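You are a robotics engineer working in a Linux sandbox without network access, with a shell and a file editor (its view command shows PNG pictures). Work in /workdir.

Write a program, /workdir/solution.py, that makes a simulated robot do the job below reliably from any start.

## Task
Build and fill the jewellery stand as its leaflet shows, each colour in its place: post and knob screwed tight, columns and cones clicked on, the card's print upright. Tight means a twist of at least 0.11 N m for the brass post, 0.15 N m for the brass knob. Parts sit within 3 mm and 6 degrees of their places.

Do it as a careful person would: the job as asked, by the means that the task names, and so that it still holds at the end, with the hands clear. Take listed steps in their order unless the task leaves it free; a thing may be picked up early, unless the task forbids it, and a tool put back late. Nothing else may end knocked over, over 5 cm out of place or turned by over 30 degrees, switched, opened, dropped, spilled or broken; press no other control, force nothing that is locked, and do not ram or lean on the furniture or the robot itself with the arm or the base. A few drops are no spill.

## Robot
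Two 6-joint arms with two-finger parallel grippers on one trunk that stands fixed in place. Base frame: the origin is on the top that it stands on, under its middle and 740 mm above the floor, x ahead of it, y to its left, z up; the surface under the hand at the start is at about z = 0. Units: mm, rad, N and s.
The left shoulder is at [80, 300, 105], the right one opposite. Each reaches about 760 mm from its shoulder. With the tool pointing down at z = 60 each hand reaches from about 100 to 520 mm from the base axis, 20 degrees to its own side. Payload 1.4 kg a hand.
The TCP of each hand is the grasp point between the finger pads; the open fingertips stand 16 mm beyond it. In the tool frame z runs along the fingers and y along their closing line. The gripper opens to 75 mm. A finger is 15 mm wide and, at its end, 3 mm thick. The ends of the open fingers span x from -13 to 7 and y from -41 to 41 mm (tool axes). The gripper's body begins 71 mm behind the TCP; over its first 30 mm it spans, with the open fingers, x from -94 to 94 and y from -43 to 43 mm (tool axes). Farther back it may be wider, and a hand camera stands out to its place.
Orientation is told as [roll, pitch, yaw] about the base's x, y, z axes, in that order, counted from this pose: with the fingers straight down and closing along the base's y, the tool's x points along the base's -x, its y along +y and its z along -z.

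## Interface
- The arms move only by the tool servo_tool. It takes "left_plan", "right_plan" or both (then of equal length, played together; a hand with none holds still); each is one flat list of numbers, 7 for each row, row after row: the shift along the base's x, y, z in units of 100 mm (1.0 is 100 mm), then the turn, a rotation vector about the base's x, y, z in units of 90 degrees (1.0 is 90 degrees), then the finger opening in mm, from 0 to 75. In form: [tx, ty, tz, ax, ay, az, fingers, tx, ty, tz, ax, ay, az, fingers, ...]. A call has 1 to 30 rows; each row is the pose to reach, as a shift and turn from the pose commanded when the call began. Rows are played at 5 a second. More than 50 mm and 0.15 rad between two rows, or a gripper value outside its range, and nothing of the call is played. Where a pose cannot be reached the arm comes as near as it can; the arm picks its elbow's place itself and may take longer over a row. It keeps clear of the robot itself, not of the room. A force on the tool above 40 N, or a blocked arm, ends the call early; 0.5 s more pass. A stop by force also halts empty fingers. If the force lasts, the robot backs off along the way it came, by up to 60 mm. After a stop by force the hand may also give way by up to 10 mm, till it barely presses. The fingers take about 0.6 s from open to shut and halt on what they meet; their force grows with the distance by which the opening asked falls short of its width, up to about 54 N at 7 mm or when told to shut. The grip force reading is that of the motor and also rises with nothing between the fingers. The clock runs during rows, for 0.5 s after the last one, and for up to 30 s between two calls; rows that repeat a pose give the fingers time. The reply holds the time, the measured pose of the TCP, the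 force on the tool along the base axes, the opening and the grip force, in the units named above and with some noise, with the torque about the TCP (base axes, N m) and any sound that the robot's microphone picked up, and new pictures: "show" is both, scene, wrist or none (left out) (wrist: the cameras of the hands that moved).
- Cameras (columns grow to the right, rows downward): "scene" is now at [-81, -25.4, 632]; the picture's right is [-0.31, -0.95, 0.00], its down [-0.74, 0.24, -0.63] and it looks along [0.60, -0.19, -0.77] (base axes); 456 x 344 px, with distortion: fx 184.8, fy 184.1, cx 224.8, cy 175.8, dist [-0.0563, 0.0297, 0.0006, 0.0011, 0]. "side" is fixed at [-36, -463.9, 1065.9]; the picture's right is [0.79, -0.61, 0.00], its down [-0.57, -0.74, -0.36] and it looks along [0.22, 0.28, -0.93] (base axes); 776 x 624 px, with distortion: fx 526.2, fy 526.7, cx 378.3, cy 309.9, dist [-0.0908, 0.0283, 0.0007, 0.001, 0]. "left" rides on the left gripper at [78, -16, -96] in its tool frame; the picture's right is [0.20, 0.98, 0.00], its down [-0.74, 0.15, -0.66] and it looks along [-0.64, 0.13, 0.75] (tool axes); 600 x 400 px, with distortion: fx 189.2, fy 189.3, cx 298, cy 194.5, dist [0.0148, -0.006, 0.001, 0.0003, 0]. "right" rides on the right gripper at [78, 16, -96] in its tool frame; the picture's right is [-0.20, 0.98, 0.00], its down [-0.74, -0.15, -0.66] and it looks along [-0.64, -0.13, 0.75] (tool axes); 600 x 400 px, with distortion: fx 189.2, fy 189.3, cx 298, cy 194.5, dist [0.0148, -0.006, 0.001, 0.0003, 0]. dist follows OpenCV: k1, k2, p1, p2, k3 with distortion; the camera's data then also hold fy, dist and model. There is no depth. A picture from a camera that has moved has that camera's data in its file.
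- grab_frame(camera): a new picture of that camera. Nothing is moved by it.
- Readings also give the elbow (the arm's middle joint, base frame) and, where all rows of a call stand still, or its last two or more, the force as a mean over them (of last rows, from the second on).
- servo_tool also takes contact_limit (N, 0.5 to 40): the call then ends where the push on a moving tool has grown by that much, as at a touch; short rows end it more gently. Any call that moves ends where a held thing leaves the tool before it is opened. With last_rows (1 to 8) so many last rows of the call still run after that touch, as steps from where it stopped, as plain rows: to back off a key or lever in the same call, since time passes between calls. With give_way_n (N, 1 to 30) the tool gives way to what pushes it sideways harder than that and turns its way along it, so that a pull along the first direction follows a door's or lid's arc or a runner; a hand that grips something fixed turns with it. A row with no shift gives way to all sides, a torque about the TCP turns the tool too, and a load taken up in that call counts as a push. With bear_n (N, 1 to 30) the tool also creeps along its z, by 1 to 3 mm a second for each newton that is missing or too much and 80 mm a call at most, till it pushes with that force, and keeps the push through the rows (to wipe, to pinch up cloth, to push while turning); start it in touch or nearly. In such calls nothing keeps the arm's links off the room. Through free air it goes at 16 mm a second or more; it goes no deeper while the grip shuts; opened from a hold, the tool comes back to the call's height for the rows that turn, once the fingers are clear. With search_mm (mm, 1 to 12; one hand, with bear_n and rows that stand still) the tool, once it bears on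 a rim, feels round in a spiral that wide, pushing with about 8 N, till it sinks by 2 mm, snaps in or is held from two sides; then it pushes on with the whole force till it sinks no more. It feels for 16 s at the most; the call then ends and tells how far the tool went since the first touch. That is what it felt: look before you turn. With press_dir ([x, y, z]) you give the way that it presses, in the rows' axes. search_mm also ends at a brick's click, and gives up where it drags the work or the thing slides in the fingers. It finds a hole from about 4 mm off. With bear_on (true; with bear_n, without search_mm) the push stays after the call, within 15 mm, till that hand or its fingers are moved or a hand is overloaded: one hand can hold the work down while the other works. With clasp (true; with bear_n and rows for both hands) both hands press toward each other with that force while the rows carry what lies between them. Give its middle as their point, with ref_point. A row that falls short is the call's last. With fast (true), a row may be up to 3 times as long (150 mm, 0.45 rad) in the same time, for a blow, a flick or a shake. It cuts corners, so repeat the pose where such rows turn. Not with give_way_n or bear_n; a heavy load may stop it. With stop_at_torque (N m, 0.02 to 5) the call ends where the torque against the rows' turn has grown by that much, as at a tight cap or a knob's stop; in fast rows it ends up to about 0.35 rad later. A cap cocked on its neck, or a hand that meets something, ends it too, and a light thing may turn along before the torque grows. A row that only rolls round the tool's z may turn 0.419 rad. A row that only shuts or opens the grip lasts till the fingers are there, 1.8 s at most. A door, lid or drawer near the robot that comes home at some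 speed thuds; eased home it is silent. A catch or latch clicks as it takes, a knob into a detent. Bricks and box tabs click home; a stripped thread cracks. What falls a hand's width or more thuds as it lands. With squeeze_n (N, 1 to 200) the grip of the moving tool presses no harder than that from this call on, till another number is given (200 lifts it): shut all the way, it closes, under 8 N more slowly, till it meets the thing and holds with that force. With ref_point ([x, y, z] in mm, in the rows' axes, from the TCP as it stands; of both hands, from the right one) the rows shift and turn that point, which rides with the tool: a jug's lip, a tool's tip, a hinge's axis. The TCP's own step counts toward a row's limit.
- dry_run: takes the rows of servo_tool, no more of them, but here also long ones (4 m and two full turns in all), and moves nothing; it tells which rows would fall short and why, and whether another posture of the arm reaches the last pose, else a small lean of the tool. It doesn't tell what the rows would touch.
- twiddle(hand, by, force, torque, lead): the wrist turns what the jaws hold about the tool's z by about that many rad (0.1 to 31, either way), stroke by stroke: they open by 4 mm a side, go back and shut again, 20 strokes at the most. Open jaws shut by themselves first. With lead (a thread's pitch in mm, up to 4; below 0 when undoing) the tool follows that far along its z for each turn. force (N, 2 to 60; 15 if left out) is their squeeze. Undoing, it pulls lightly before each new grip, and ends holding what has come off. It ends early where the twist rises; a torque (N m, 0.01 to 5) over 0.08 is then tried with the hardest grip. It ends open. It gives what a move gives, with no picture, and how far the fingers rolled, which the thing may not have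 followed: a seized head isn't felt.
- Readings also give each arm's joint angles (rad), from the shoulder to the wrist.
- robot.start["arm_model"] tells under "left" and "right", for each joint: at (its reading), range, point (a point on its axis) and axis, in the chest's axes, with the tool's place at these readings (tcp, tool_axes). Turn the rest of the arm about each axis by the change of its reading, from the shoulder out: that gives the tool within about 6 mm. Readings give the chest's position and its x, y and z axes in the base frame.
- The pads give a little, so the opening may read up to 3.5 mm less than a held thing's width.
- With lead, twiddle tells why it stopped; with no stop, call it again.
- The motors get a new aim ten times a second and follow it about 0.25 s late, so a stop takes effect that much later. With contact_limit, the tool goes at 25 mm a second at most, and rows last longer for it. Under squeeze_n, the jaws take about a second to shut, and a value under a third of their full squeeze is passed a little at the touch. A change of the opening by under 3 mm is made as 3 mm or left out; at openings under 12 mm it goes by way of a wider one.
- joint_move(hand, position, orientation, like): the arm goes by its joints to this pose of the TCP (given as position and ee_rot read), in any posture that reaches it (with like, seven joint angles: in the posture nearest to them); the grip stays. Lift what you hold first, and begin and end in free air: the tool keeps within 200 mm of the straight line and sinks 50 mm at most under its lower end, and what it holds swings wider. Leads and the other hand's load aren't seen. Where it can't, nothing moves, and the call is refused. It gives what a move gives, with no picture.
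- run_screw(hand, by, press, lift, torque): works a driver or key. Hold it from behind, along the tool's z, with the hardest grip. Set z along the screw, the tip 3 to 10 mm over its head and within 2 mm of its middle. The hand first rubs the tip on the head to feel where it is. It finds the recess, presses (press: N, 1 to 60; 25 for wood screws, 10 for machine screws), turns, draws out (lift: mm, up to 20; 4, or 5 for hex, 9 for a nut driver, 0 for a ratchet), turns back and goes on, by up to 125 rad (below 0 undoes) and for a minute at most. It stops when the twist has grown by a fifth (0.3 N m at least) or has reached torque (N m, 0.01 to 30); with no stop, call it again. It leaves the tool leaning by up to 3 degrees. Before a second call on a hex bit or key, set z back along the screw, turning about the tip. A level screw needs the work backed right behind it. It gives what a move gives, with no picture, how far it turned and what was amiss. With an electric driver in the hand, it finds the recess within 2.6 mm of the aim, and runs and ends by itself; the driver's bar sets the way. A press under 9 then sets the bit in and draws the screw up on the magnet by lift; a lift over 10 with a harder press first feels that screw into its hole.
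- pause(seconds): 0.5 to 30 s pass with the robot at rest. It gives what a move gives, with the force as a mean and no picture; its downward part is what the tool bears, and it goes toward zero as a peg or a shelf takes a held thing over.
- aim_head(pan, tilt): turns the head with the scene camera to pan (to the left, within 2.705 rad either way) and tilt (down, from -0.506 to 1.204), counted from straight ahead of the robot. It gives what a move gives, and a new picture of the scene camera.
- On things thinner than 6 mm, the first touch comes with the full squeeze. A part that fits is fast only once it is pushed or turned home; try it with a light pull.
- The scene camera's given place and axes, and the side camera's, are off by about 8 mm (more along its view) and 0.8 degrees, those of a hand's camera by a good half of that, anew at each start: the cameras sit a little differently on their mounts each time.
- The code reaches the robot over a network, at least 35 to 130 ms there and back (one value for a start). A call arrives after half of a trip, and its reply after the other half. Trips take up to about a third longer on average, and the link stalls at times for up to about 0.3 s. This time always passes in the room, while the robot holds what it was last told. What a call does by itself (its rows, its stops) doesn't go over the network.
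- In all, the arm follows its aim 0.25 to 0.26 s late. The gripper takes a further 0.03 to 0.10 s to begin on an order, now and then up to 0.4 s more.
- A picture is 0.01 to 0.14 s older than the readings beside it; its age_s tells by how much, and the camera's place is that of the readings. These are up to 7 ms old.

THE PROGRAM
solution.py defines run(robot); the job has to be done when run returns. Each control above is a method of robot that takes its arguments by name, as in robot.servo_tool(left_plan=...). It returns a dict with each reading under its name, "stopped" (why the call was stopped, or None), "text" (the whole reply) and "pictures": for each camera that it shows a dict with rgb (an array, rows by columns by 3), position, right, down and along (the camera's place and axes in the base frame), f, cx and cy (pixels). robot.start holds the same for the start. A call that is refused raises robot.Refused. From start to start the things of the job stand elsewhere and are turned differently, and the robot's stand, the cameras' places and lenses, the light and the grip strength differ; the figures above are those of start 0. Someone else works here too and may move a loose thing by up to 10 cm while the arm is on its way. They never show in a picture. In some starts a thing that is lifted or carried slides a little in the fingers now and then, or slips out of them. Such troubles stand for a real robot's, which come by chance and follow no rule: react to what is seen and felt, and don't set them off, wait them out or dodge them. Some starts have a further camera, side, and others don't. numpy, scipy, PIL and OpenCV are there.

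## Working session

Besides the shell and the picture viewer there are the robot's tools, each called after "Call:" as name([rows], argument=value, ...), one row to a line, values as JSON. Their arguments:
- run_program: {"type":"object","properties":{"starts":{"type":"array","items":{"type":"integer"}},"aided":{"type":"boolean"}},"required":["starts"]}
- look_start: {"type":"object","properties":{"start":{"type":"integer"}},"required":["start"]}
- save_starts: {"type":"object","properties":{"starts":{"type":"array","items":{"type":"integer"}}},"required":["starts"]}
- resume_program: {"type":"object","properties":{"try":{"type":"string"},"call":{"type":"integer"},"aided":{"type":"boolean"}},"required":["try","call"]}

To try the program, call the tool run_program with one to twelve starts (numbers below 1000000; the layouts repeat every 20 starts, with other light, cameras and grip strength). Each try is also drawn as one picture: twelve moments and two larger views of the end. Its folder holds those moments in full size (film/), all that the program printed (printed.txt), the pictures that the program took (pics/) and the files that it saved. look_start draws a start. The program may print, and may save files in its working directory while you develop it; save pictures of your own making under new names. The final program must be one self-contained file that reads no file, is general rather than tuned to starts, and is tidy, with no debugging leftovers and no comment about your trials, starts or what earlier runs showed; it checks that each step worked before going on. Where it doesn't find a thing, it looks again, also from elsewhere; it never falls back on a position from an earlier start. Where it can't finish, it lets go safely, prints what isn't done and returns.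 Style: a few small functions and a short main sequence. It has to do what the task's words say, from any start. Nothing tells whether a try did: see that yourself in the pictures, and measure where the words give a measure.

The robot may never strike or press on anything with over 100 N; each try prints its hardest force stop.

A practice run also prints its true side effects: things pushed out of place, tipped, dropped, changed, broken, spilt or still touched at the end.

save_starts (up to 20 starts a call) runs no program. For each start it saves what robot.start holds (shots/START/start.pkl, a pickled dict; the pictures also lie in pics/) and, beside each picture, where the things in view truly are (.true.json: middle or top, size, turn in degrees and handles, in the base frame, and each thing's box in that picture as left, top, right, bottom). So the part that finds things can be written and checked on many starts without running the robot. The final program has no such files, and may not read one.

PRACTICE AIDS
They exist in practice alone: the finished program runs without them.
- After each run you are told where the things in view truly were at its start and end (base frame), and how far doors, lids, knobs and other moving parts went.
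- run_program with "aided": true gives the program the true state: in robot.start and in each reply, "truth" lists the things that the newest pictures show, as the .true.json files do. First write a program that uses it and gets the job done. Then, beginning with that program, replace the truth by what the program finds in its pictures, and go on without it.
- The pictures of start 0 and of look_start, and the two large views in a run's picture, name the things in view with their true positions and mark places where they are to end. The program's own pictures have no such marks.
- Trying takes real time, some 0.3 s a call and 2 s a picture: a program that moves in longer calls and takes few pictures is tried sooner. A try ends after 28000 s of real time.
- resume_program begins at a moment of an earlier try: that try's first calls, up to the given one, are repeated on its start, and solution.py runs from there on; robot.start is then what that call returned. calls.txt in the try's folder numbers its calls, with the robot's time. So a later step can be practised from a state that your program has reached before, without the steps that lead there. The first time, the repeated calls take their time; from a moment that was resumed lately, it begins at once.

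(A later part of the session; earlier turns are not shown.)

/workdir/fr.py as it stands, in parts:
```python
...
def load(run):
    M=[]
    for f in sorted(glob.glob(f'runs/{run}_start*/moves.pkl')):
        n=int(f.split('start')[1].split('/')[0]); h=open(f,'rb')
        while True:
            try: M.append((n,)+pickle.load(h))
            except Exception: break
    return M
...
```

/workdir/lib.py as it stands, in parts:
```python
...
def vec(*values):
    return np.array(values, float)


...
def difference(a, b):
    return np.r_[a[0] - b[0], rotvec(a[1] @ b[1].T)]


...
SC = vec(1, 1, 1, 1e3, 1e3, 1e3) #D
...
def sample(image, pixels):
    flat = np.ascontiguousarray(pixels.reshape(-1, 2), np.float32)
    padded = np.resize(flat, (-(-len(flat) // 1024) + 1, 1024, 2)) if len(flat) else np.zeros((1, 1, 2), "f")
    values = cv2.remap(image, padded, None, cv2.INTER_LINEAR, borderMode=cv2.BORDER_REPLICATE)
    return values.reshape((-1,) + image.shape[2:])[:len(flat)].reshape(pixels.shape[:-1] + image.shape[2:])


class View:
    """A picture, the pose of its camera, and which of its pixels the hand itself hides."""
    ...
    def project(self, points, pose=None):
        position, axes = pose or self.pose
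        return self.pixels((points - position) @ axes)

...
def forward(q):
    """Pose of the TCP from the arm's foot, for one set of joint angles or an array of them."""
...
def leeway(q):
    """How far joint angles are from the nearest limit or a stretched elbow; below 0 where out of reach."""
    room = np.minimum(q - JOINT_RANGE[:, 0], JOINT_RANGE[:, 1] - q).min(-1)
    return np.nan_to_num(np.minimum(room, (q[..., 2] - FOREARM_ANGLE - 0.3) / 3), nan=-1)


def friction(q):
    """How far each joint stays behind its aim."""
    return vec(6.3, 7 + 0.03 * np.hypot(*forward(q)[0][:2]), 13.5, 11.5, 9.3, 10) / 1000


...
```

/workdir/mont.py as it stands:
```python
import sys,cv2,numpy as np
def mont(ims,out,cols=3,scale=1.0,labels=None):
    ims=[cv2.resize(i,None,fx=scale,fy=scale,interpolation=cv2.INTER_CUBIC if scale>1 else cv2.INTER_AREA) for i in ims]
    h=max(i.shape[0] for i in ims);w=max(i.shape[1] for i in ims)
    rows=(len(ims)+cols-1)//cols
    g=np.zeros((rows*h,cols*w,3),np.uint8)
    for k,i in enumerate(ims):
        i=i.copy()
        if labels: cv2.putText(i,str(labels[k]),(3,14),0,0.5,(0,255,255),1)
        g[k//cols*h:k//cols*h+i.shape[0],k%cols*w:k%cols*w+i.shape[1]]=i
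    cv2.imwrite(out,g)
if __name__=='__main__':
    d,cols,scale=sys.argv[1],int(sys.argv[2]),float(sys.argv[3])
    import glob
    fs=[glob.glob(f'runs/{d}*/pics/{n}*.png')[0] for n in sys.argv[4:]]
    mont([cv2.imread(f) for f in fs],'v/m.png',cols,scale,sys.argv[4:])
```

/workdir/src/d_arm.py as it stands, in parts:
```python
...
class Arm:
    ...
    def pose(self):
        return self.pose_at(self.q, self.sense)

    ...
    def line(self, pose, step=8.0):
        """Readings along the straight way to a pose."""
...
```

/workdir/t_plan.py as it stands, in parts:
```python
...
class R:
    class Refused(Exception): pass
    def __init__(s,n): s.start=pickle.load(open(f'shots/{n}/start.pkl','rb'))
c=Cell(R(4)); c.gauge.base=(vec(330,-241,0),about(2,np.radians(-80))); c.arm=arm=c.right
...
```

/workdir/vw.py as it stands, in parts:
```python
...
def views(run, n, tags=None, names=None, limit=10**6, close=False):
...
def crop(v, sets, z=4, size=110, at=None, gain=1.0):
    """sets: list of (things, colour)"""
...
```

```bash
cd /workdir; cat sv2.py; cat vw.py; ls runs/020_start22/pics | sed -n '20,40p' | tr '\n' ' '
```

```text
from vw import *
run, n, t0, t1 = sys.argv[1], sys.argv[2], float(sys.argv[3]), float(sys.argv[4]); name = sys.argv[5]
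V = [v for v in views(run, n, ['search']) if t0 <= v.t <= t1]
ims = []
for i, v in enumerate(V):
    T = [t for t in v.k['things'] if t.name == name]
    ims.append(crop(v, [(T[:1], (0, 0, 255))], 3, 160))
mont(ims[:9], 'v/m.png', 3, 1, ['t%.0f' % v.t for v in V])
import lib, pickle, glob, sys
from lib import *
from mont import mont
def unflat(x):
    if isinstance(x, tuple) and len(x) == 5 and isinstance(x[0], str):
        return Thing(x[1], getattr(lib, x[2][0]) if x[2] else OTHER[x[1]], x[3], *x[4])
    return [unflat(y) for y in x] if isinstance(x, list) else x
OTHER = {t.name: t.shape for t in robot_parts()}; OTHER['unseen parts'] = Block(1, 1, 0, 1)
def views(run, n, tags=None, names=None, limit=10**6, close=False):
    out, f = [], open(f'runs/{run}_start{n}/views.pkl', 'rb')
    while True:
        try: tag, t, pic, pose, free, k = pickle.load(f)
        except EOFError: return out
        if len(out) >= limit: return out
        if tags and tag not in tags: continue
        if names and not ('pieces' in k and any(x in k['pieces'][0][1] for x in ([names] if isinstance(names, str) else names))): continue
        if close and np.ndim(k.get('doubt', 0)) == 0 and k.get('doubt', 0) >= 10: continue
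        pic['rgb'] = cv2.imdecode(pic['rgb'], 1); v = View(pic, pose); v.free = cv2.imdecode(free, 0).astype(np.float32)
        v.tag, v.t, v.k = tag, t, {a: unflat(b) for a, b in k.items()}
        v.name = v.k['pieces'][0].name if 'pieces' in v.k else ''
        out.append(v)
def crop(v, sets, z=4, size=110, at=None, gain=1.0):
    """sets: list of (things, colour)"""
    t = sets[0][0][0] if sets else None
    c = v.project(apply(t.pose, UP * t.shape.height / 2)) if at is None else at
    x0, y0 = int(np.clip(c[0] - size / 2, 0, 600 - size)), int(np.clip(c[1] - size / 2, 0, 400 - size))
    im = cv2.resize(np.uint8(np.clip(v.picture['rgb'][y0:y0 + size, x0:x0 + size, ::-1] * gain, 0, 255)), None, fx=z, fy=z, interpolation=cv2.INTER_CUBIC)
    for things, col in sets:
        for t in things:
            for a in v.project(t.outline(v.pose[0], 2.5)[0]):
                if abs(a).max() < 2000: cv2.circle(im, tuple(np.round((a - [x0, y0] + .5) * z - .5).astype(int)), 1, col, -1)
    return im
def show(V, z=4, size=110, cols=3, fit=True):
    ims = []
    for v in V:
        k = v.k; sets = [([p.carried(k['pose']) for p in k['pieces']], (0, 0, 255))]
        if fit:
            d = k['doubt'] if np.ndim(k['doubt']) else spread(k['doubt'], k['doubt'], min(k['doubt'], 3), .004, .004, k['doubt'] / 200)
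            f = locate(v, k['pieces'], k['pose'], d, k['others']); sets.append(([p.carried(f.pose) for p in k['pieces']], (0, 255, 0)))
        ims.append(crop(v, sets, z, size))
    mont(ims, 'v/m.png', cols, 1, ['%s %s t%.0f' % (v.tag, v.name, v.t) for v in V])
if __name__ == '__main__':
    run, n, tag, name = sys.argv[1:5]; a = [int(x) for x in sys.argv[5:]] + [0, 6, 4, 110, 3, 1][len(sys.argv) - 5:]
    V = views(run, n, [tag], name)
    print(len(V)); show(V[a[0]:a[1]], a[2], a[3], a[4], a[5])
017_right.png 019_right.json 019_right.png 021_right.json 021_right.png 024_right.json 024_right.png 026_right.json 026_right.png 028_right.json 028_right.png 034_left.json 034_left.png 037_left.json 037_left.png 039_left.json 039_left.png 042_left.json 042_left.png 044_left.json 044_left.png 
```

```bash
cd /workdir; cat > sv3.py <<'EOF'
from vw import *
run, n, t0, t1 = sys.argv[1], sys.argv[2], float(sys.argv[3]), float(sys.argv[4]); P = vec(*map(float, sys.argv[5].split(','))); size = int(sys.argv[6]) if len(sys.argv) > 6 else 160
V = [v for v in views(run, n, ['search']) if t0 <= v.t <= t1]
V = [v for v in V if (np.abs(v.project(P) - [300, 200]) < [290, 190]).all()][:int(sys.argv[7]) if len(sys.argv) > 7 else 6]
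mont([crop(v, [], 420 // size if size < 400 else 1, size, at=v.project(P)) for v in V], 'v/m.png', 3, 1, ['t%.0f' % v.t for v in V])
EOF
python3 sv3.py 020 22 100 330 230,-640,30 140
```

```text
(no output)
```

View /workdir/v/m.png

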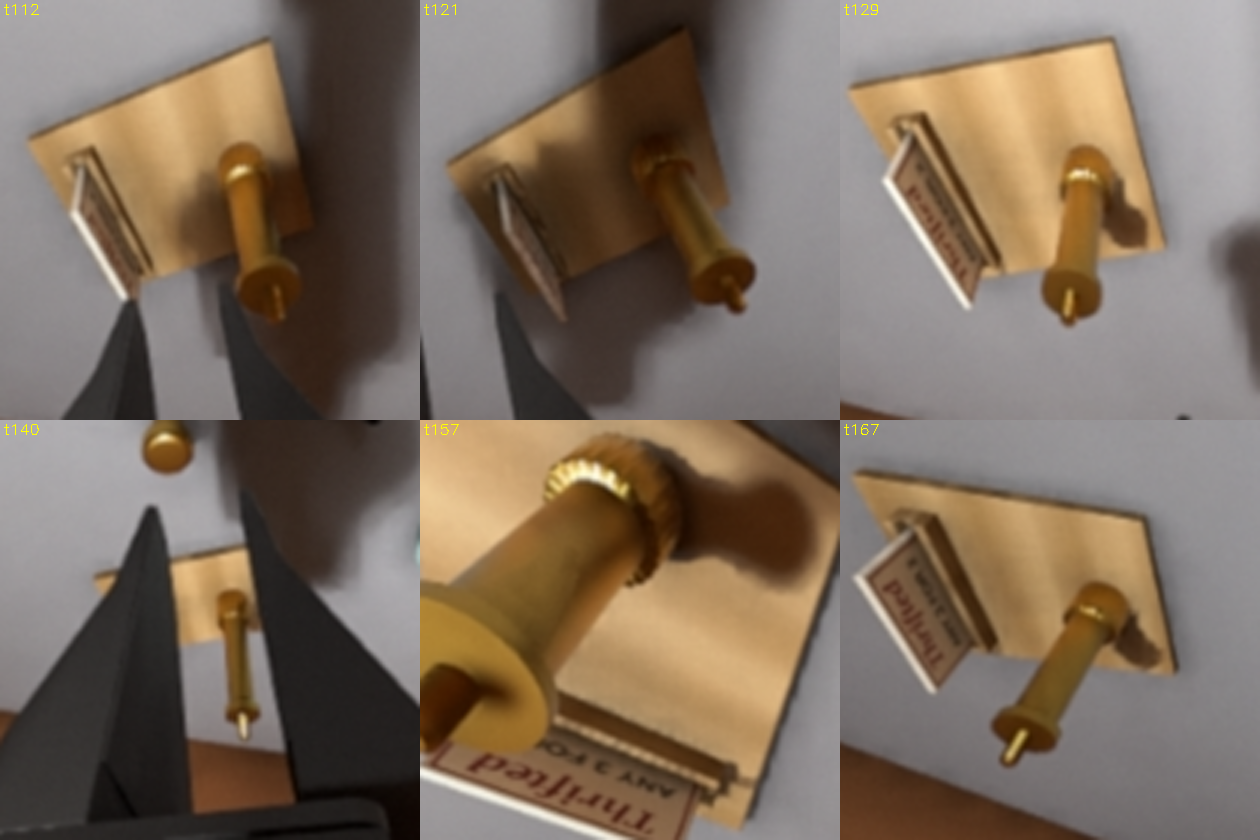

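```bash
cd /workdir; cat an2.py; grep "DROPPED\|SLID" runs/01[5-7]_start*/dbg.txt | cut -c1-150 | sed 's/.dbg.txt//'; python3 - <<'EOF'
import pickle, numpy as np
from lib import *
f=open('runs/020_start22/moves.pkl','rb'); i=0
while True:
    try: m=pickle.load(f)
    except EOFError: break
    if m[0]=='right':
        i+=1
        if 10<i<32 or i%12==0 and i<200: print(i, m[1], m[2], (m[10]*1000).round(0), ((m[7]-m[8])*1000).round(0))
EOF
```

```text
import re,sys,glob,numpy as np
np.set_printoptions(precision=1,suppress=True,linewidth=200)
rows=[]
num=lambda s:[float(x) for x in re.findall(r'-?\d+\.?\d*',s)]
for f in sorted(glob.glob(f'runs/{sys.argv[1]}_start*/dbg.txt')):
    L=open(f).read().split('\n')
    for i,l in enumerate(L):
        if l.startswith('put '): name=l.split()[1]
        if l.startswith('  second'):
            a=num(l); sec=np.array(a[:3]); felt,yaw=a[3:5]
            c=next(num(x)[:3] for x in L[i:] if x.startswith('  centred'))
            p=next((num(x) for x in L[i:] if x.startswith('  placed')),None)
            if not p: continue
            p=np.array(p[2:4]); R=np.array([[np.cos(yaw),np.sin(yaw)],[-np.sin(yaw),np.cos(yaw)]])
            by=-np.pi/2; Rb=np.array([[np.cos(by),np.sin(by)],[-np.sin(by),np.cos(by)]])
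            cm=R@Rb@np.array(c[:2])
            rows.append((name,felt,*sec[:2],*(R@p),*cm))
A=np.array([r[1:] for r in rows])
for n in 'red blue yellow white green purple'.split():
    B=np.array([r[1:] for r in rows if r[0]==n]); 
    print(n,len(B),'mean',B.mean(0),'sd',B.std(0))
X=np.c_[np.ones(len(A)),A[:,0],A[:,5]]
c=np.linalg.lstsq(X,A[:,3],rcond=None)[0]; print('fwd',c,(A[:,3]-X@c).std())
X=np.c_[np.ones(len(A)),A[:,1],A[:,5]]
c=np.linalg.lstsq(X,A[:,3],rcond=None)[0]; print('fwd vs second',c,(A[:,3]-X@c).std())
X=np.c_[np.ones(len(A)),A[:,0],A[:,1],A[:,5]]
c=np.linalg.lstsq(X,A[:,3],rcond=None)[0]; print('fwd vs both',c,(A[:,3]-X@c).std())
X=np.c_[np.ones(len(A)),A[:,2],A[:,6]]
c=np.linalg.lstsq(X,A[:,4],rcond=None)[0]; print('lat',c,(A[:,4]-X@c).std(), A[:,4].std())
runs/015_start11:DROPPED knob [ 265.4 -471.   203.6]
runs/015_start13:  held [55] [140] [  2.4  -1.4  -0.5  -5.2 -19.6   2.9] SLID [140] [ 10.4  -0.3   7.3  -1.9 143.1   1.3] w 20.4
runs/015_start6:  held [64] [138] [ 1.9 -0.4  1.3 -1.1  7.4  0.7] SLID [109] [  5.1  -0.6   8.7   2.6 -50.7  -1. ] w 48.1
runs/015_start8:  held [92] [234] [   3.1    0.    -1.9   -1.  -170.2    0.2] SLID [242] [   3.6   -0.7    0.2  -17.2 -291.6   -0.7] w 68.3
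runs/017_start1:  held [29] [44] [  0.8  -0.3  -0.1   1.5 -25.8   0.2] SLID [39] [  2.6  -0.3  -2.2  -0.4 -87.7   0.5] w 22.3
runs/017_start16:  held [110] [154] [  3.2  -0.2  -0.6  18.7  41.9 -12.6] SLID [148] [  9.4   0.2  -0.1  19.   34.6 -14.4] w 20.7
runs/017_start18:  held [57] [130] [ 0.2 -0.2  1.9 -1.9 14.9  0.7] SLID [172] [10.4 -0.1 34.  -4.6 13.2  1.5] w 47.8
runs/017_start18:DROPPED column [ 390.2 -341.7  158.8]
runs/017_start18:  held [14] [21] [-2.4  0.3 -0.4 -1.6  7.9 -0.3] SLID [63] [ -8.3   0.1   8.8   2.6 438.4  -4.4] w 21.6
11 False True [ -9.   1. -10.   6.  -0.  -3.] [ -1. -21.  17.   7.   7.  -2.]
12 False True [-8. -2. -2. -1. 11.  6.] [ -4. -11.  13. -14.   7.  10.]
13 False True [ 0.  1. -1. -2.  2.  1.] [ -8.   6. -10.  10. -11. -11.]
14 False True [-1. -6.  1. -1. -0.  0.] [  1.   7.  19. -19. -11.  11.]
15 False True [-5. -9.  4. -5. -0.  1.] [-10. -29.  20. -19. -12.   6.]
16 False True [ -3. -10.   6.  -6.  -0.  -2.] [ -8. -26.  15. -11. -11. -11.]
17 False True [-3. -9.  3. -6. -0. -1.] [  4.  10. -12.   7.  -9.  -9.]
18 True True [-2. -8.  2. -5. -0. -1.] [  5. -27.  16. -16. -10.  13.]
19 False True [-2. -8.  2. -5. -0. -1.] [-1. -9.  4. -6. -1. -1.]
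20 False True [-2. -8.  2. -5. -0. -1.] [  3.  -6.  17.   7.  -8. -11.]
21 False True [-3.  1.  3. -5.  1. -1.] [  3.  11. -16.  -1.  11.  13.]
22 False True [  7.  -3.  -0. -10.   1.   1.] [ -1. -16.   5. -10.   6.   9.]
23 False True [ 6. -1. -5. -2.  1.  1.] [  2.  18. -22.  17.  -5.  10.]
24 False True [-3. -0. -7.  2.  3.  1.] [ -9.  -8.  17.  -0.  10. -10.]
25 False True [-3.  2. -1. -7.  2.  0.] [ -6.  19. -25.  -4. -14. -11.]
26 False True [-0. -1. -7.  3. -2. -0.] [  5. -26.   5.   4.  12.  15.]
27 False True [-1. -3. -8. -4.  1.  3.] [  5. -11.   8.  -9. -12. -13.]
28 False True [-2.  1. -7.  0. -1. -0.] [ -0.  17. -15.  -7. -15. -14.]
29 False True [  5.  23. -19.   3.  -4.  -3.] [ -5. -27.  14. -12.  15.  16.]
30 False True [ 3.  4. -7.  1.  2.  3.] [  4. -22. -12.   9.  -6. -12.]
31 False True [-1.  0. -2. -1.  2. -0.] [ 1. 19.  2. -7. 12. -7.]
36 False True [-1.  1. -1. -0.  1.  1.] [ -5.  16. -25.  18.  -9.  12.]
48 False True [ -0. -11.  10. -11. -14.  10.] [  7. -55.  53. -41.  19.  32.]
60 False True [-10.  -9.  10. -13. -25.   4.] [ -4.  -1.  16.   0. -18.  -1.]
72 False True [ -6. -25.  30. -22.  -6.  10.] [ -7. -38.  38. -13. -16.  -1.]
84 False True [ -8. -30.  30. -30.  -1.  19.] [ -1. -73.  82. -66.  14.  29.]
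96 False True [ -8. -30.  30. -30.   8.  28.] [  1. -51.  53. -45.  20.  37.]
108 False True [ -6. -30.  30. -30.  13.  27.] [-11. -17.  18. -18. -11.   7.]
120 False True [ -7. -30.  30. -30.   4.  22.] [-13. -74.  88. -68.  -5.  13.]
132 True True [ -6. -30.  30. -30.   1.  24.] [-11. -52.  51. -50.  -6.  29.]
144 False True [  3. -30.  25. -28.  10.  30.] [ 16. -15.  44. -38.  22.  43.]
156 False True [  5. -11.  11. -14.   9.  30.] [ -6.  -4. -16.  14. -12. -10.]
168 True True [-1. -1.  4. -5.  1.  2.] [  5.  12.  16. -14.  -9. -11.]
180 True True [-1. -3.  1. -6. -0.  1.] [ -6. -22.  23. -20.   8. -13.]
192 False True [  2.   3.   5.  -9. -13.   2.] [  2.  15. -11.   8.  -2.  -3.]
```

```bash
cd /workdir; python3 - <<'EOF'
import pickle, numpy as np
from lib import *
f=open('runs/020_start22/moves.pkl','rb'); i=0
while True:
    try: m=pickle.load(f)
    except EOFError: break
    if m[0]=='right':
        i+=1
        side,touch,ok,start,path,way,at,aim,q,ang,bias,pace,held=m
        if 27<i<90: 
            d=difference(forward(aim-way*friction(q)),forward(q))*SC
            print(i, ok, d.round(0), forward(q)[0].round(0), q.round(1), '%.2f'%leeway(path).min())
EOF
```

```text
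28 True [ 5. -3. -8. 14.  1. 10.] [ 176. -378.  110.] [-1.1  0.6  1.   1.4 -0.1 -0.7] 0.13
29 True [  0.  -0.   3. -10.   1.  -5.] [ 165. -367.   93.] [-1.2  0.6  1.2  1.3  0.1  0.6] 0.20
30 True [-1. -1.  1. -5. -1. -1.] [ 322. -252.  214.] [-0.7  0.5  0.9  1.4  0.  -0. ] 0.12
31 True [-0. -3.  3. -5. -5. -8.] [ 368. -146.  175.] [-0.4  0.5  1.   1.4  0.  -0. ] 0.12
32 True [ 3. -0. -1.  1. -5. -3.] [100.  -1. 133.] [ 0.1 -0.5  2.2  1.5  0.  -0.1] 0.07
33 True [ 2.  3.  2.  0. -6. 12.] [ 156. -357.  159.] [-1.2  0.5  1.1  1.4 -0.2 -0.7] 0.12
34 True [ 0. -1.  0. -7. -1. -7.] [ 177. -339.  150.] [-1.1  0.5  1.   1.5  0.1  0.4] 0.07
35 True [ 1. -0.  0. -1.  2.  0.] [234.   0. 165.] [ 0.  -0.1  1.7  1.4  0.  -0. ] 0.16
36 True [ 0.  1.  3.  1. -7. -0.] [351.  -2. 198.] [ 0.   0.3  1.2  1.4  0.  -0. ] 0.09
37 True [ 1.  1. -1. -6. -1. -4.] [100. 150. 168.] [ 1.  -0.3  1.9  1.4 -0.  -0.1] 0.12
38 True [-1.  0.  2.  5.  1. -1.] [253. 159. 163.] [ 0.6  0.2  1.5  1.4  0.  -0. ] 0.15
39 True [  2.   1.   0.   3. -10.   7.] [ 134. -214.  213.] [-1.  -0.3  1.7  1.2  0.   0. ] 0.32
40 True [  1.   1.   1.  16.  -9. -12.] [250.  -3. 100.] [ 0.1 -0.   1.9  1.2 -0.1 -0.6] 0.36
41 True [ -0.   0.   1.  -2. -19. -18.] [230. -21. 100.] [-0.1 -0.1  2.   1.1  0.1  0.6] 0.37
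42 True [  5.  -3.  -8.  14. -13.  -0.] [ 165. -392.  112.] [-1.1  0.7  0.9  1.4 -0.1 -0.7] 0.09
43 True [ -1.   0.   4. -26.  -7. -21.] [ 164. -379.   92.] [-1.2  0.7  1.1  1.4  0.1  0.7] 0.19
44 True [  1.  -1.  -1.   2. -15.  -3.] [ 136. -212.  212.] [-1.  -0.3  1.7  1.2  0.   0. ] 0.32
45 True [  1.   0.   1.  15. -12. -17.] [272.  -3.  98.] [ 0.   0.1  1.9  1.1 -0.1 -0.6] 0.36
46 True [ -0.   0.   0.  -3. -19. -21.] [252. -23. 100.] [-0.1 -0.   1.9  1.1  0.1  0.6] 0.37
47 True [  4.   1.   2.  -2. -23.  -1.] [ 141. -439.  113.] [-1.3  0.8  0.8  1.4 -0.1 -0.4] 0.08
48 True [ -0.   0.   5. -28.  -5. -22.] [ 167. -417.  110.] [-1.2  0.7  0.9  1.4  0.2  0.7] 0.13
49 True [  1.  -0.  -0.   0. -14.  -5.] [ 135. -211.  211.] [-1.  -0.3  1.8  1.2  0.   0. ] 0.32
50 True [  1.   0.   1.  15. -15. -12.] [260.  -2.  98.] [ 0.1  0.   1.9  1.1 -0.1 -0.6] 0.36
51 True [ -0.   1.   1.  -6. -12. -19.] [241. -24. 100.] [-0.1 -0.1  2.   1.1  0.1  0.6] 0.37
52 True [  4.   2.   1.  -8. -19.   3.] [ 145. -440.  114.] [-1.2  0.8  0.7  1.4 -0.1 -0.4] 0.08
53 True [ -1.   0.   4. -25.  -7. -20.] [ 172. -416.  110.] [-1.2  0.7  0.9  1.4  0.2  0.7] 0.12
54 True [ -0.   0.   4.  -2. -21.  -7.] [ 232. -317.  100.] [-0.9  0.5  1.2  1.3 -0.1 -0.6] 0.21
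55 True [ -0.   1.   3. -23. -13. -20.] [ 209. -309.  100.] [-1.   0.5  1.4  1.3  0.1  0.6] 0.26
56 True [  2.   1.   3.  28.  -0. -21.] [107. 307. 165.] [ 1.2  0.3  1.3  1.4  0.  -0. ] 0.11
57 True [ -1.   4.   1.  13. -13.   5.] [384. 145. 180.] [ 0.4  0.6  0.9  1.5  0.  -0. ] 0.08
58 True [  2.   0.   1.  16.  -5. -15.] [248. 161. 164.] [ 0.6  0.2  1.5  1.4  0.  -0. ] 0.15
59 True [  3.   1.  -1.   7. -32.   0.] [ 133. -215.  213.] [-1.  -0.3  1.7  1.2  0.1  0. ] 0.32
60 True [  1.   1.   1.  24.  -4. -18.] [100. 150. 162.] [ 1.  -0.3  1.9  1.4 -0.  -0.1] 0.12
61 True [ -1.   6.   2.  14. -22.  -3.] [353.  -8. 203.] [-0.   0.3  1.1  1.5  0.  -0. ] 0.09
62 True [  0.   1.   0.   9. -11. -13.] [233.   2. 164.] [ 0.  -0.1  1.7  1.4  0.  -0. ] 0.16
63 True [  2.   1.   1.   5.  -9. -12.] [ 99.   1. 128.] [ 0.1 -0.5  2.2  1.5  0.  -0.1] 0.07
64 True [  2.   1.   2.   2. -18.  -5.] [ 200. -393.   99.] [-1.1  0.8  0.8  1.5 -0.1 -0.7] 0.07
65 True [ -0.  -0.   5. -27.  -8. -20.] [ 189. -376.   97.] [-1.1  0.7  1.   1.4  0.1  0.6] 0.14
66 True [ -1.  -1.   3.   3. -19. -19.] [ 369. -144.  178.] [-0.4  0.5  1.   1.4  0.  -0. ] 0.10
67 True [  1.   2.   1.   7. -22.  -8.] [ 229. -152.  165.] [-0.6  0.1  1.6  1.4  0.  -0. ] 0.16
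68 True [  1.  -1.   1.  -6. -14. -13.] [  67. -129.  163.] [-1.1 -0.4  2.   1.5  0.  -0.1] 0.08
69 True [ -1.   3.   4.  -7. -18.  -9.] [ 198. -411.  135.] [-1.1  0.8  0.7  1.4 -0.  -0.1] 0.07
70 True [ -0.  -0.   1. -17.  -7. -24.] [ 222. -405.  115.] [-1.1  0.8  0.7  1.4  0.2  0.7] 0.07
71 True [ -2.   0.   2.   2. -17.  -8.] [ 322. -254.  218.] [-0.7  0.4  0.9  1.4  0.  -0. ] 0.12
72 True [  1.   1.   1. -11. -20.  -8.] [ 200. -265.  202.] [-0.9  0.2  1.2  1.4  0.  -0. ] 0.11
73 True [  1.   1.   1.  -8. -15. -10.] [  77. -290.  164.] [-1.3  0.2  1.5  1.4  0.  -0. ] 0.14
74 True [  2.  -1.  -3.   9. -19. -10.] [ 135. -210.  214.] [-1.  -0.3  1.7  1.2  0.   0. ] 0.32
75 True [  0.  -1.   2.  14. -12. -12.] [339.  -1.  97.] [ 0.   0.3  1.5  1.2 -0.1 -0.6] 0.30
76 True [ -0.   1.   2.  -8. -21. -21.] [319. -24.  99.] [-0.1  0.2  1.6  1.2  0.1  0.6] 0.34
77 True [  2.  -0.  -2.   7. -13.   0.] [ 133. -212.  214.] [-1.  -0.3  1.7  1.2  0.   0. ] 0.32
78 True [  3.   1.   1.  18.   8. -19.] [126. 317. 163.] [ 1.2  0.4  1.2  1.5 -0.1 -0.5] 0.07
79 True [-1.  3.  0. 25.  2. -1.] [386.  86. 191.] [ 0.2  0.4  1.1  1.4 -0.2 -0.7] 0.15
80 True [  0.  -0.  -1.  -3. -17. -15.] [ 137. -213.  212.] [-1.  -0.3  1.7  1.2  0.   0. ] 0.32
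81 True [ -5.  -4.   4. -25. -23. -35.] [ 306. -208.  198.] [-0.6  0.4  1.   1.5  0.  -0. ] 0.06
82 True [ -1.  -2.   5. -19. -40. -27.] [ 389. -245.  109.] [-0.6  0.7  0.9  1.3  0.  -0. ] 0.13
83 True [ -2.  -2.   6. -19. -38. -26.] [ 389. -243.  104.] [-0.6  0.7  0.9  1.2  0.  -0. ] 0.15
84 True [ -1.   0.   6. -17. -35. -31.] [ 390. -243.  104.] [-0.6  0.7  0.9  1.2  0.  -0. ] 0.15
85 True [ -1.  -0.   6. -20. -33. -32.] [ 390. -243.  104.] [-0.6  0.7  0.9  1.2  0.  -0. ] 0.15
86 True [ -1.   0.   5. -18. -35. -31.] [ 389. -244.  105.] [-0.6  0.7  0.9  1.2  0.  -0. ] 0.15
87 True [ -2.  -1.   5. -26. -31. -33.] [ 389. -244.  105.] [-0.6  0.7  0.9  1.2  0.  -0. ] 0.15
88 True [ -2.  -1.   5. -26. -31. -33.] [ 389. -244.  105.] [-0.6  0.7  0.9  1.2  0.  -0. ] 0.15
89 True [ -2.  -1.   5. -26. -31. -33.] [ 389. -244.  105.] [-0.6  0.7  0.9  1.2  0.  -0. ] 0.15
```

```bash
cd /workdir; python3 - <<'EOF'
from vw import *
V=[v for v in views('020',22,['search']) if 350<=v.t<=440]
print([(round(v.t), v.pose[0].round(0)) for v in V])
mont([v.picture['rgb'][:,:,::-1].copy() for v in V[:4]],'v/m.png',2,1,['t%.0f'%v.t for v in V])
EOF
grep -n "" runs/020_start22/calls.txt | awk '$2>=365 && $2<=400' | head -20
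```

```text
[(353, array([ 234., -176.,  253.])), (388, array([464., 324., 166.])), (388, array([401., 457., 187.])), (398, array([315., 253., 282.])), (411, array([199., 261., 281.])), (426, array([ 74., 292., 231.]))]
94:94 369.9 s dry_run
95:95 373.5 s servo_tool
96:96 373.6 s dry_run
97:97 375.2 s servo_tool
98:98 376.1 s joint_move
99:99 377.1 s servo_tool
100:100 378.1 s servo_tool
101:101 378.3 s dry_run
102:102 380.0 s servo_tool
103:103 380.8 s joint_move
104:104 381.8 s servo_tool
105:105 382.9 s servo_tool
106:106 383.0 s dry_run
107:107 384.2 s servo_tool
108:108 384.3 s dry_run
109:109 387.8 s servo_tool
110:110 395.7 s dry_run
111:111 397.7 s servo_tool
```

View /workdir/v/m.png

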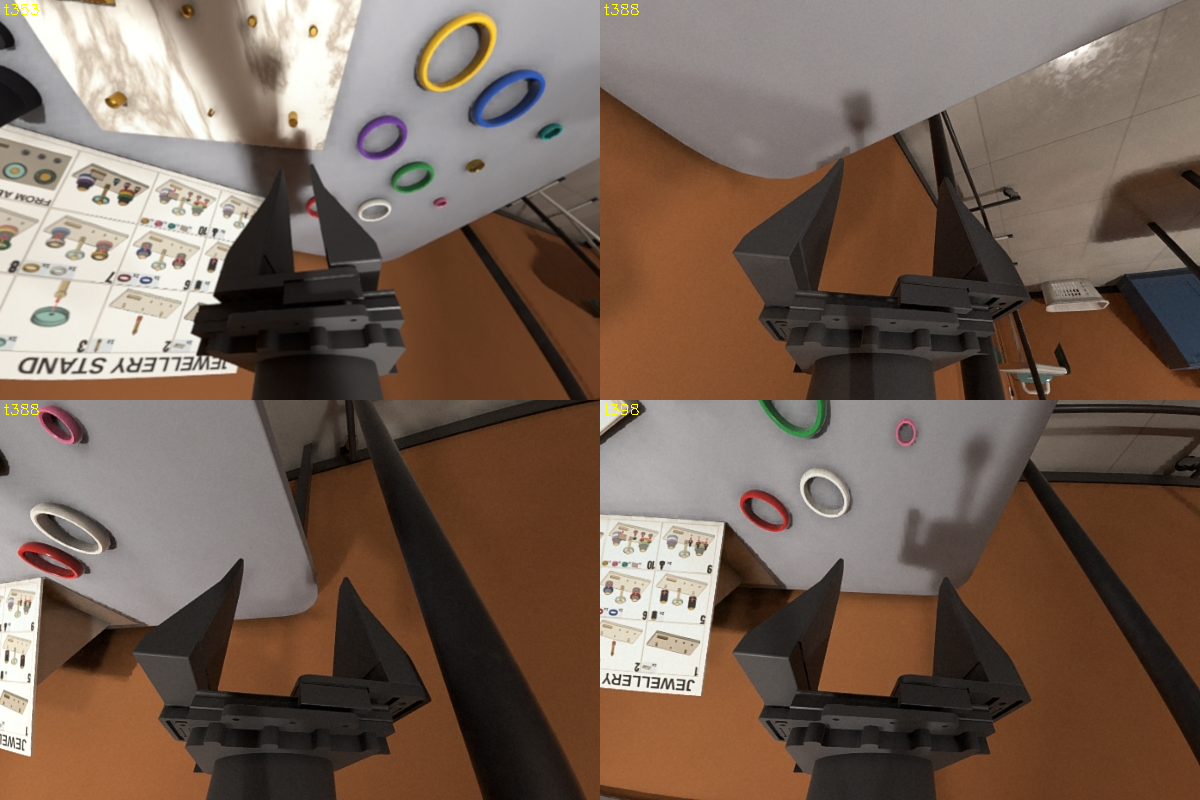

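```bash
cd /workdir; python3 - <<'EOF'
from vw import *
import pickle
ims=[]
for n in (2,10,7):
    s=pickle.load(open(f'shots/{n}/start.pkl','rb'))
    v=View(s['pictures']['scene'])
    X,Y=np.meshgrid(np.arange(950,-250,-4.),np.arange(800,-1100,-4.),indexing='ij')
    im=np.uint8(sample(v.rgb,v.project(np.stack([X,Y,0*X],-1))))[:,:,::-1].copy()
    for x in range(-200,1000,100): cv2.line(im,(0,(950-x)//4),(8,(950-x)//4),(0,255,255)); cv2.putText(im,str(x),(10,(950-x)//4+4),0,.35,(0,255,255))
    for y in range(-1000,800,200): cv2.line(im,((800-y)//4,0),((800-y)//4,300),(0,200,200)); cv2.putText(im,str(y),((800-y)//4+2,12),0,.35,(0,255,255))
    ims.append(im)
mont(ims,'v/m.png',3,1,['']*3)
EOF
```

```text
(no output)
```

View /workdir/v/m.png

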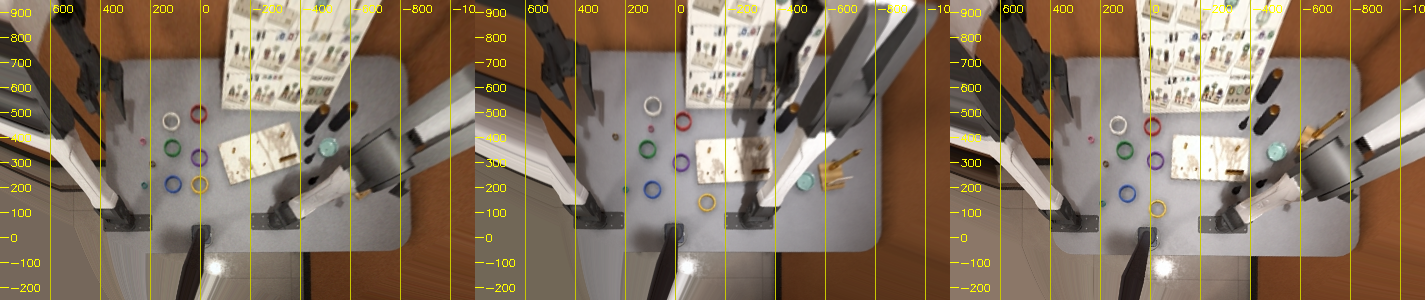

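```bash
cd /workdir; sed -n '/^DROPPED/,/^pick post/p' runs/020_start30/dbg.txt | grep "found\|TROUBLE\|pick\|DROP" | cut -c1-150 | head -30; sed -n '/^pick yellow/,/^FAILED/p' runs/020_start30/dbg.txt | grep -v "gauge\|sink" | sed 's/  */ /g' | cut -c1-190 | uniq | awk 'NR<12 || /found|TROUB|pick|STOP|sight/' | head -50
```

```text
DROPPED post [ 355.1 -530.2  192.6]
  found post [ 281.6 -637.1   13.8] [(25, 0.69, 92, 0), (10, 0.58, 91, 112), (8, 0.57, 77, 3)]
  found post [ 352.5 -670.5   10.1] [(13, 0.6, 73, 0), (8, 0.59, 73, 1)]
  found post [ 270.2 -624.9   31.7] [(27, 0.69, 103, 0), (20, 0.62, 89, 26), (12, 0.58, 77, 26), (12, 0.58, 87, 118), (8, 0.55, 72, 26)]
  found post [403.4 237.1   7.1] [(12, 0.9, 63, 0)]
  found post [639.  415.1  11.6] [(10, 0.71, 90, 0), (-5, 0.61, 76, 802), (-47, 0.56, 73, 452)]
  found post [ 185.2 -452.4    9.5] [(9, 0.91, 74, 0), (9, 0.98, 106, 91), (-1, 0.84, 108, 76)]
  found post [ 290.4 -639.8   15.4] [(6, 0.81, 92, 0), (0, 0.58, 103, 31), (-3, 0.76, 90, 7), (-6, 0.69, 80, 2)]
  found post [704.5 410.7   8.8] [(3, 0.62, 69, 0), (2, 0.6, 106, 86)]
  found post [ 228.9 -234.3   60.7] [(3, 0.61, 112, 0), (2, 0.66, 78, 115), (1, 0.62, 76, 100), (1, 0.57, 77, 107)]
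  found post [ 292.  -658.3   12.7] [(26, 0.81, 90, 0), (25, 0.79, 89, 7), (18, 0.78, 105, 109), (12, 0.64, 99, 80), (8, 0.61, 90, 139)]
  found post [ 364.4 -622.    10.1] [(13, 0.59, 73, 0), (10, 0.56, 90, 16)]
  found post [ 267.9 -625.2   33.7] [(38, 0.82, 104, 0), (13, 0.59, 89, 70), (12, 0.6, 106, 118)]
  found post [375.3 169.2  45.2] [(2, 0.73, 115, 0)]
TROUBLE Trouble('the post is not to be found') t1145
  found post [ 296.  -635.5   16.9] [(21, 0.84, 95, 0), (21, 0.83, 95, 0), (20, 0.91, 100, 130), (18, 0.81, 90, 13), (15, 0.92, 81, 42), (15, 0.79, 87
  found post [ 277.3 -629.2   19.2] [(251, 0.83, 95, 0), (251, 0.96, 96, 4), (226, 0.86, 100, 3), (216, 0.96, 97, 5)]
pick post right [ 277.3 -629.2   19.2] tilt 1.67 cost 2.4 t1225
pick yellow bangle right [ 144.3 -125.7 0.3] tilt 0.00 cost 0.1 t2137
 reach 2 lack 0 [ 142.8 -127.2 18.7] yaw 0.79 lean 0.20 top 72
 sight yellow bangle [292] [360] [-27.9 -24. 0.5 6. 4.2 0.2]
 sight yellow bangle [2] [287] [ 0.7 1.4 0.6 -0. 0.1 0. ]
TROUBLE Trouble('the yellow bangle is not where it was') t2142
 reach 0 lack 0 [ 235.9 -272. 176.6] yaw 0.25 lean 0.30 top 175
 reach 0 lack 0 [ 120.6 -184.6 147.4] yaw 1.21 lean 0.15 top 148
 reach 0 lack 0 [ 162.9 -146.5 172.4] yaw 1.07 lean 0.15 top 172
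 reach 1 lack 0 [ 150. -293.9 122.4] yaw -0.12 lean 0.15 top 123
 reach 0 lack 0 [172.6 13. 172.4] yaw 1.27 lean 0.15 top 173
 reach 0 lack 0 [ 313.4 -138.9 172.4] yaw 0.62 lean 0.15 top 172
 found yellow bangle [475.9 -44.2 0.5] [(4, 0.58, 0, 0)]
 sight yellow bangle [0] [267] [0. 0. 0. 0. 0. 0.]
 sight purple bangle [89] [269] [ 3. 0.6 1.1 1.3 -0.9 -1.7]
 found purple bangle [300.7 -28.2 -0.6] [(34, 0.92, 0, 0)]
 sight purple bangle [116] [348] [ 1.5 4.5 2.6 0.2 -1.7 -0.8]
TROUBLE Trouble('the yellow bangle is not to be found') t2293
 found yellow bangle [570.8 360.5 12.1] [(8, 0.56, 22, 0)]
 found yellow bangle [416.9 229.7 34.8] [(4, 0.6, 89, 0)]
 found yellow bangle [411.5 405.3 34.9] [(57, 0.72, 89, 0)]
 STOP t2373 F[1.7, 0.9, 1.5] M[0.0, 0.0, 0.07] w75.0 f0 the left forearm leant on something, up to 15 N stops so far: 1 stopped in row 12 (left hand): the arm was blocked; the commanded pose
TROUBLE Trouble('stopped in row 12 (left hand): the arm was blocked; the commanded pose is now the measured one') t2374
 found yellow bangle [435.5 424.6 34.9] [(44, 0.68, 89, 0)]
 found yellow bangle [463.3 425. 35.1] [(27, 0.57, 88, 0)]
 STOP t2403 F[-8.6, -3.4, 0.2] M[1.01, -2.13, 0.11] w74.5 f0 the left forearm leant on something, up to 21 N stops so far: 2, the hardest at 40 N stopped in row 13 (left hand): the force on 
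TROUBLE Trouble('stopped in row 13 (left hand): the force on the tool passed its limit at 40 N (the readings are from after the stop); the commanded pose is now the measured one') t2403
```

View /workdir/runs/020_start30/film.png

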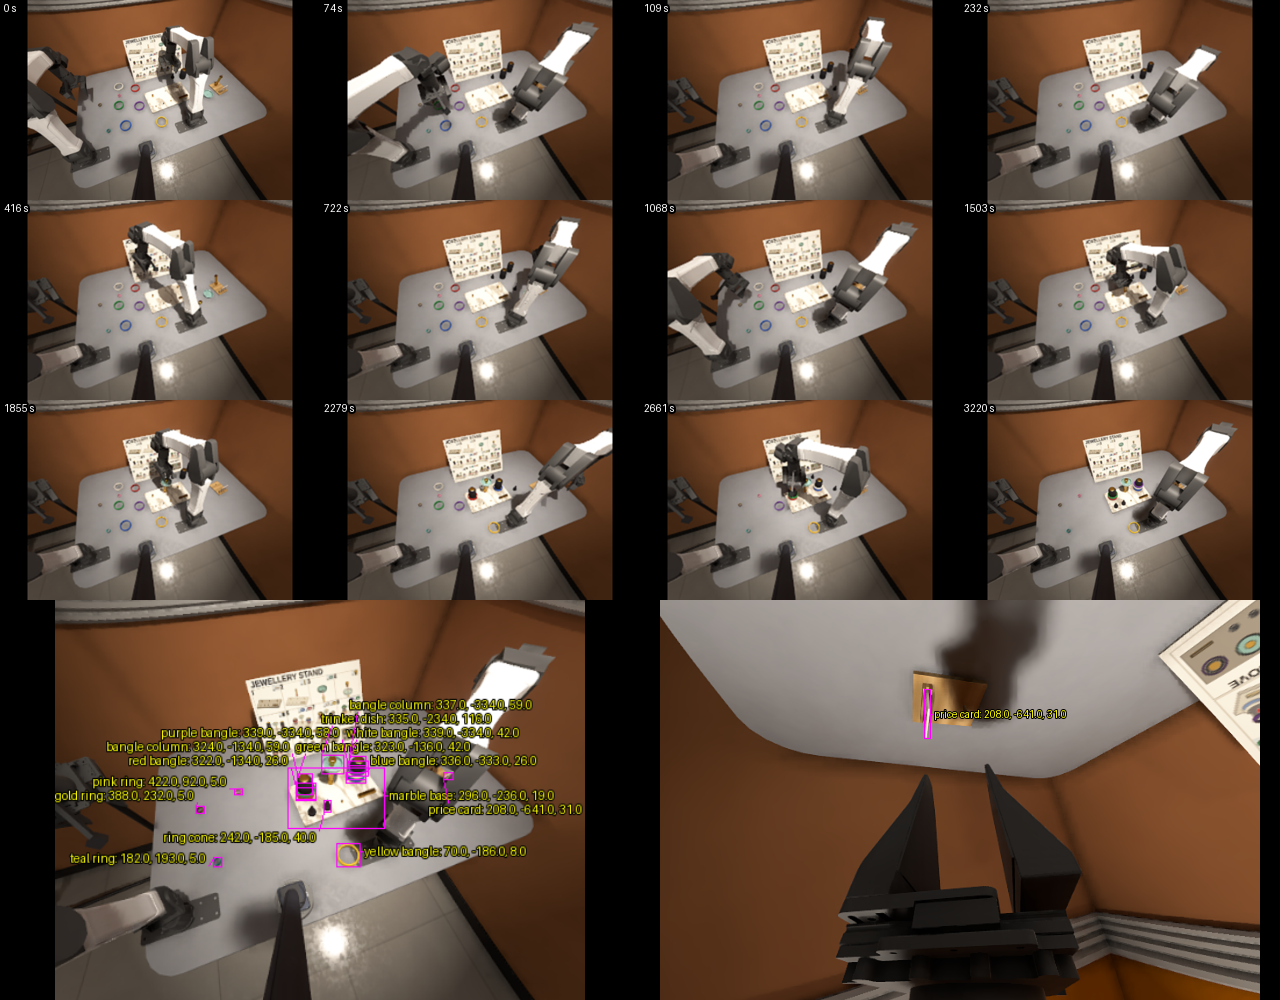

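```bash
cd /workdir; grep -A3 "^pick cone" runs/020_start30/dbg.txt | cut -c1-150 | tail -22; grep -h -A1 "^pick cone right \[ 1[0-4]" runs/020_start{24,34,35,36}/dbg.txt runs/017_start{10,4,14,15,16}/dbg.txt 2>/dev/null | cut -c1-120; python3 sv3.py 020 30 100 200 300,-610,10 200
```

```text
  sight cone [100] [105] [ 2.9 -0.4 -1.  -3.9  1.2 -2.1]
  sight cone [105] [105] [-1.7  1.1 -0.5 -3.1  1.4 -0.2]
--
pick cone right [ 126.2 -368.7    3.3] tilt 0.01 cost 3.5 t3125
TROUBLE Trouble('the arm finds no way') t3125
  reach 0 lack 0 [ 236.6 -271.1  176.6] yaw 0.25 lean 0.30 top 175
  gauge slab True 781 935 [-1.2 -2.2 -0.6 -1.6  3.1 -1.4]
--
pick cone right [ 126.5 -368.     3.4] tilt 0.01 cost 3.4 t3150
TROUBLE Trouble('the arm finds no way') t3150
  reach 0 lack 0 [ 236.3 -271.5  176.6] yaw 0.25 lean 0.30 top 175
  gauge slab True 784 936 [-1.2 -1.3 -0.4 -0.2  2.7 -0.9]
--
pick cone right [ 126.4 -367.8    3.6] tilt 0.01 cost 3.4 t3175
TROUBLE Trouble('the arm finds no way') t3175
  reach 0 lack 0 [ 236.  -271.8  176.6] yaw 0.25 lean 0.30 top 175
  gauge slab True 777 936 [-0.8 -0.4 -0.4  1.   2.  -0.3]
--
pick cone right [ 126.2 -367.8    3.7] tilt 0.01 cost 3.4 t3200
TROUBLE Trouble('the arm finds no way') t3200
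FAILED cone the arm finds no way
  reach 0 lack 0 [ 200.5 -518.8  215. ] yaw -1.00 lean 0.50 top 211
pick cone right [ 126.1 -327.    -0.1] tilt 0.00 cost 5.2 t1404
  reach 22 lack 18 [ 131.6 -330.2   29.5] yaw -0.52 lean -0.70 top 111
--
pick cone right [ 121.5 -326.1    3.4] tilt 0.00 cost 5.8 t1432
  reach 22 lack 0 [ 126.5 -331.2   35.3] yaw -0.79 lean -0.80 top 73
--
pick cone right [ 138.9 -341.5   -0.2] tilt 0.00 cost 2.1 t1336
  reach 12 lack 0 [ 140.2 -343.8   30.4] yaw -1.05 lean -0.30 top 75
--
pick cone right [ 147.7 -344.     0.4] tilt 0.00 cost 3.1 t1234
  reach 17 lack 0 [ 149.  -346.3   30.9] yaw -1.05 lean -0.30 top 76
--
pick cone right [ 126.4 -326.6   -0.1] cost 6.2 t1638
  reach 3 lack 0 [ 128.7 -330.6   30.3] yaw -1.05 lean -0.50 top 69
--
pick cone right [ 120.4 -324.     2.5] cost 6.7 t1661
  reach 24 lack 0 [ 125.5 -329.    34.4] yaw -0.79 lean -0.80 top 71
```

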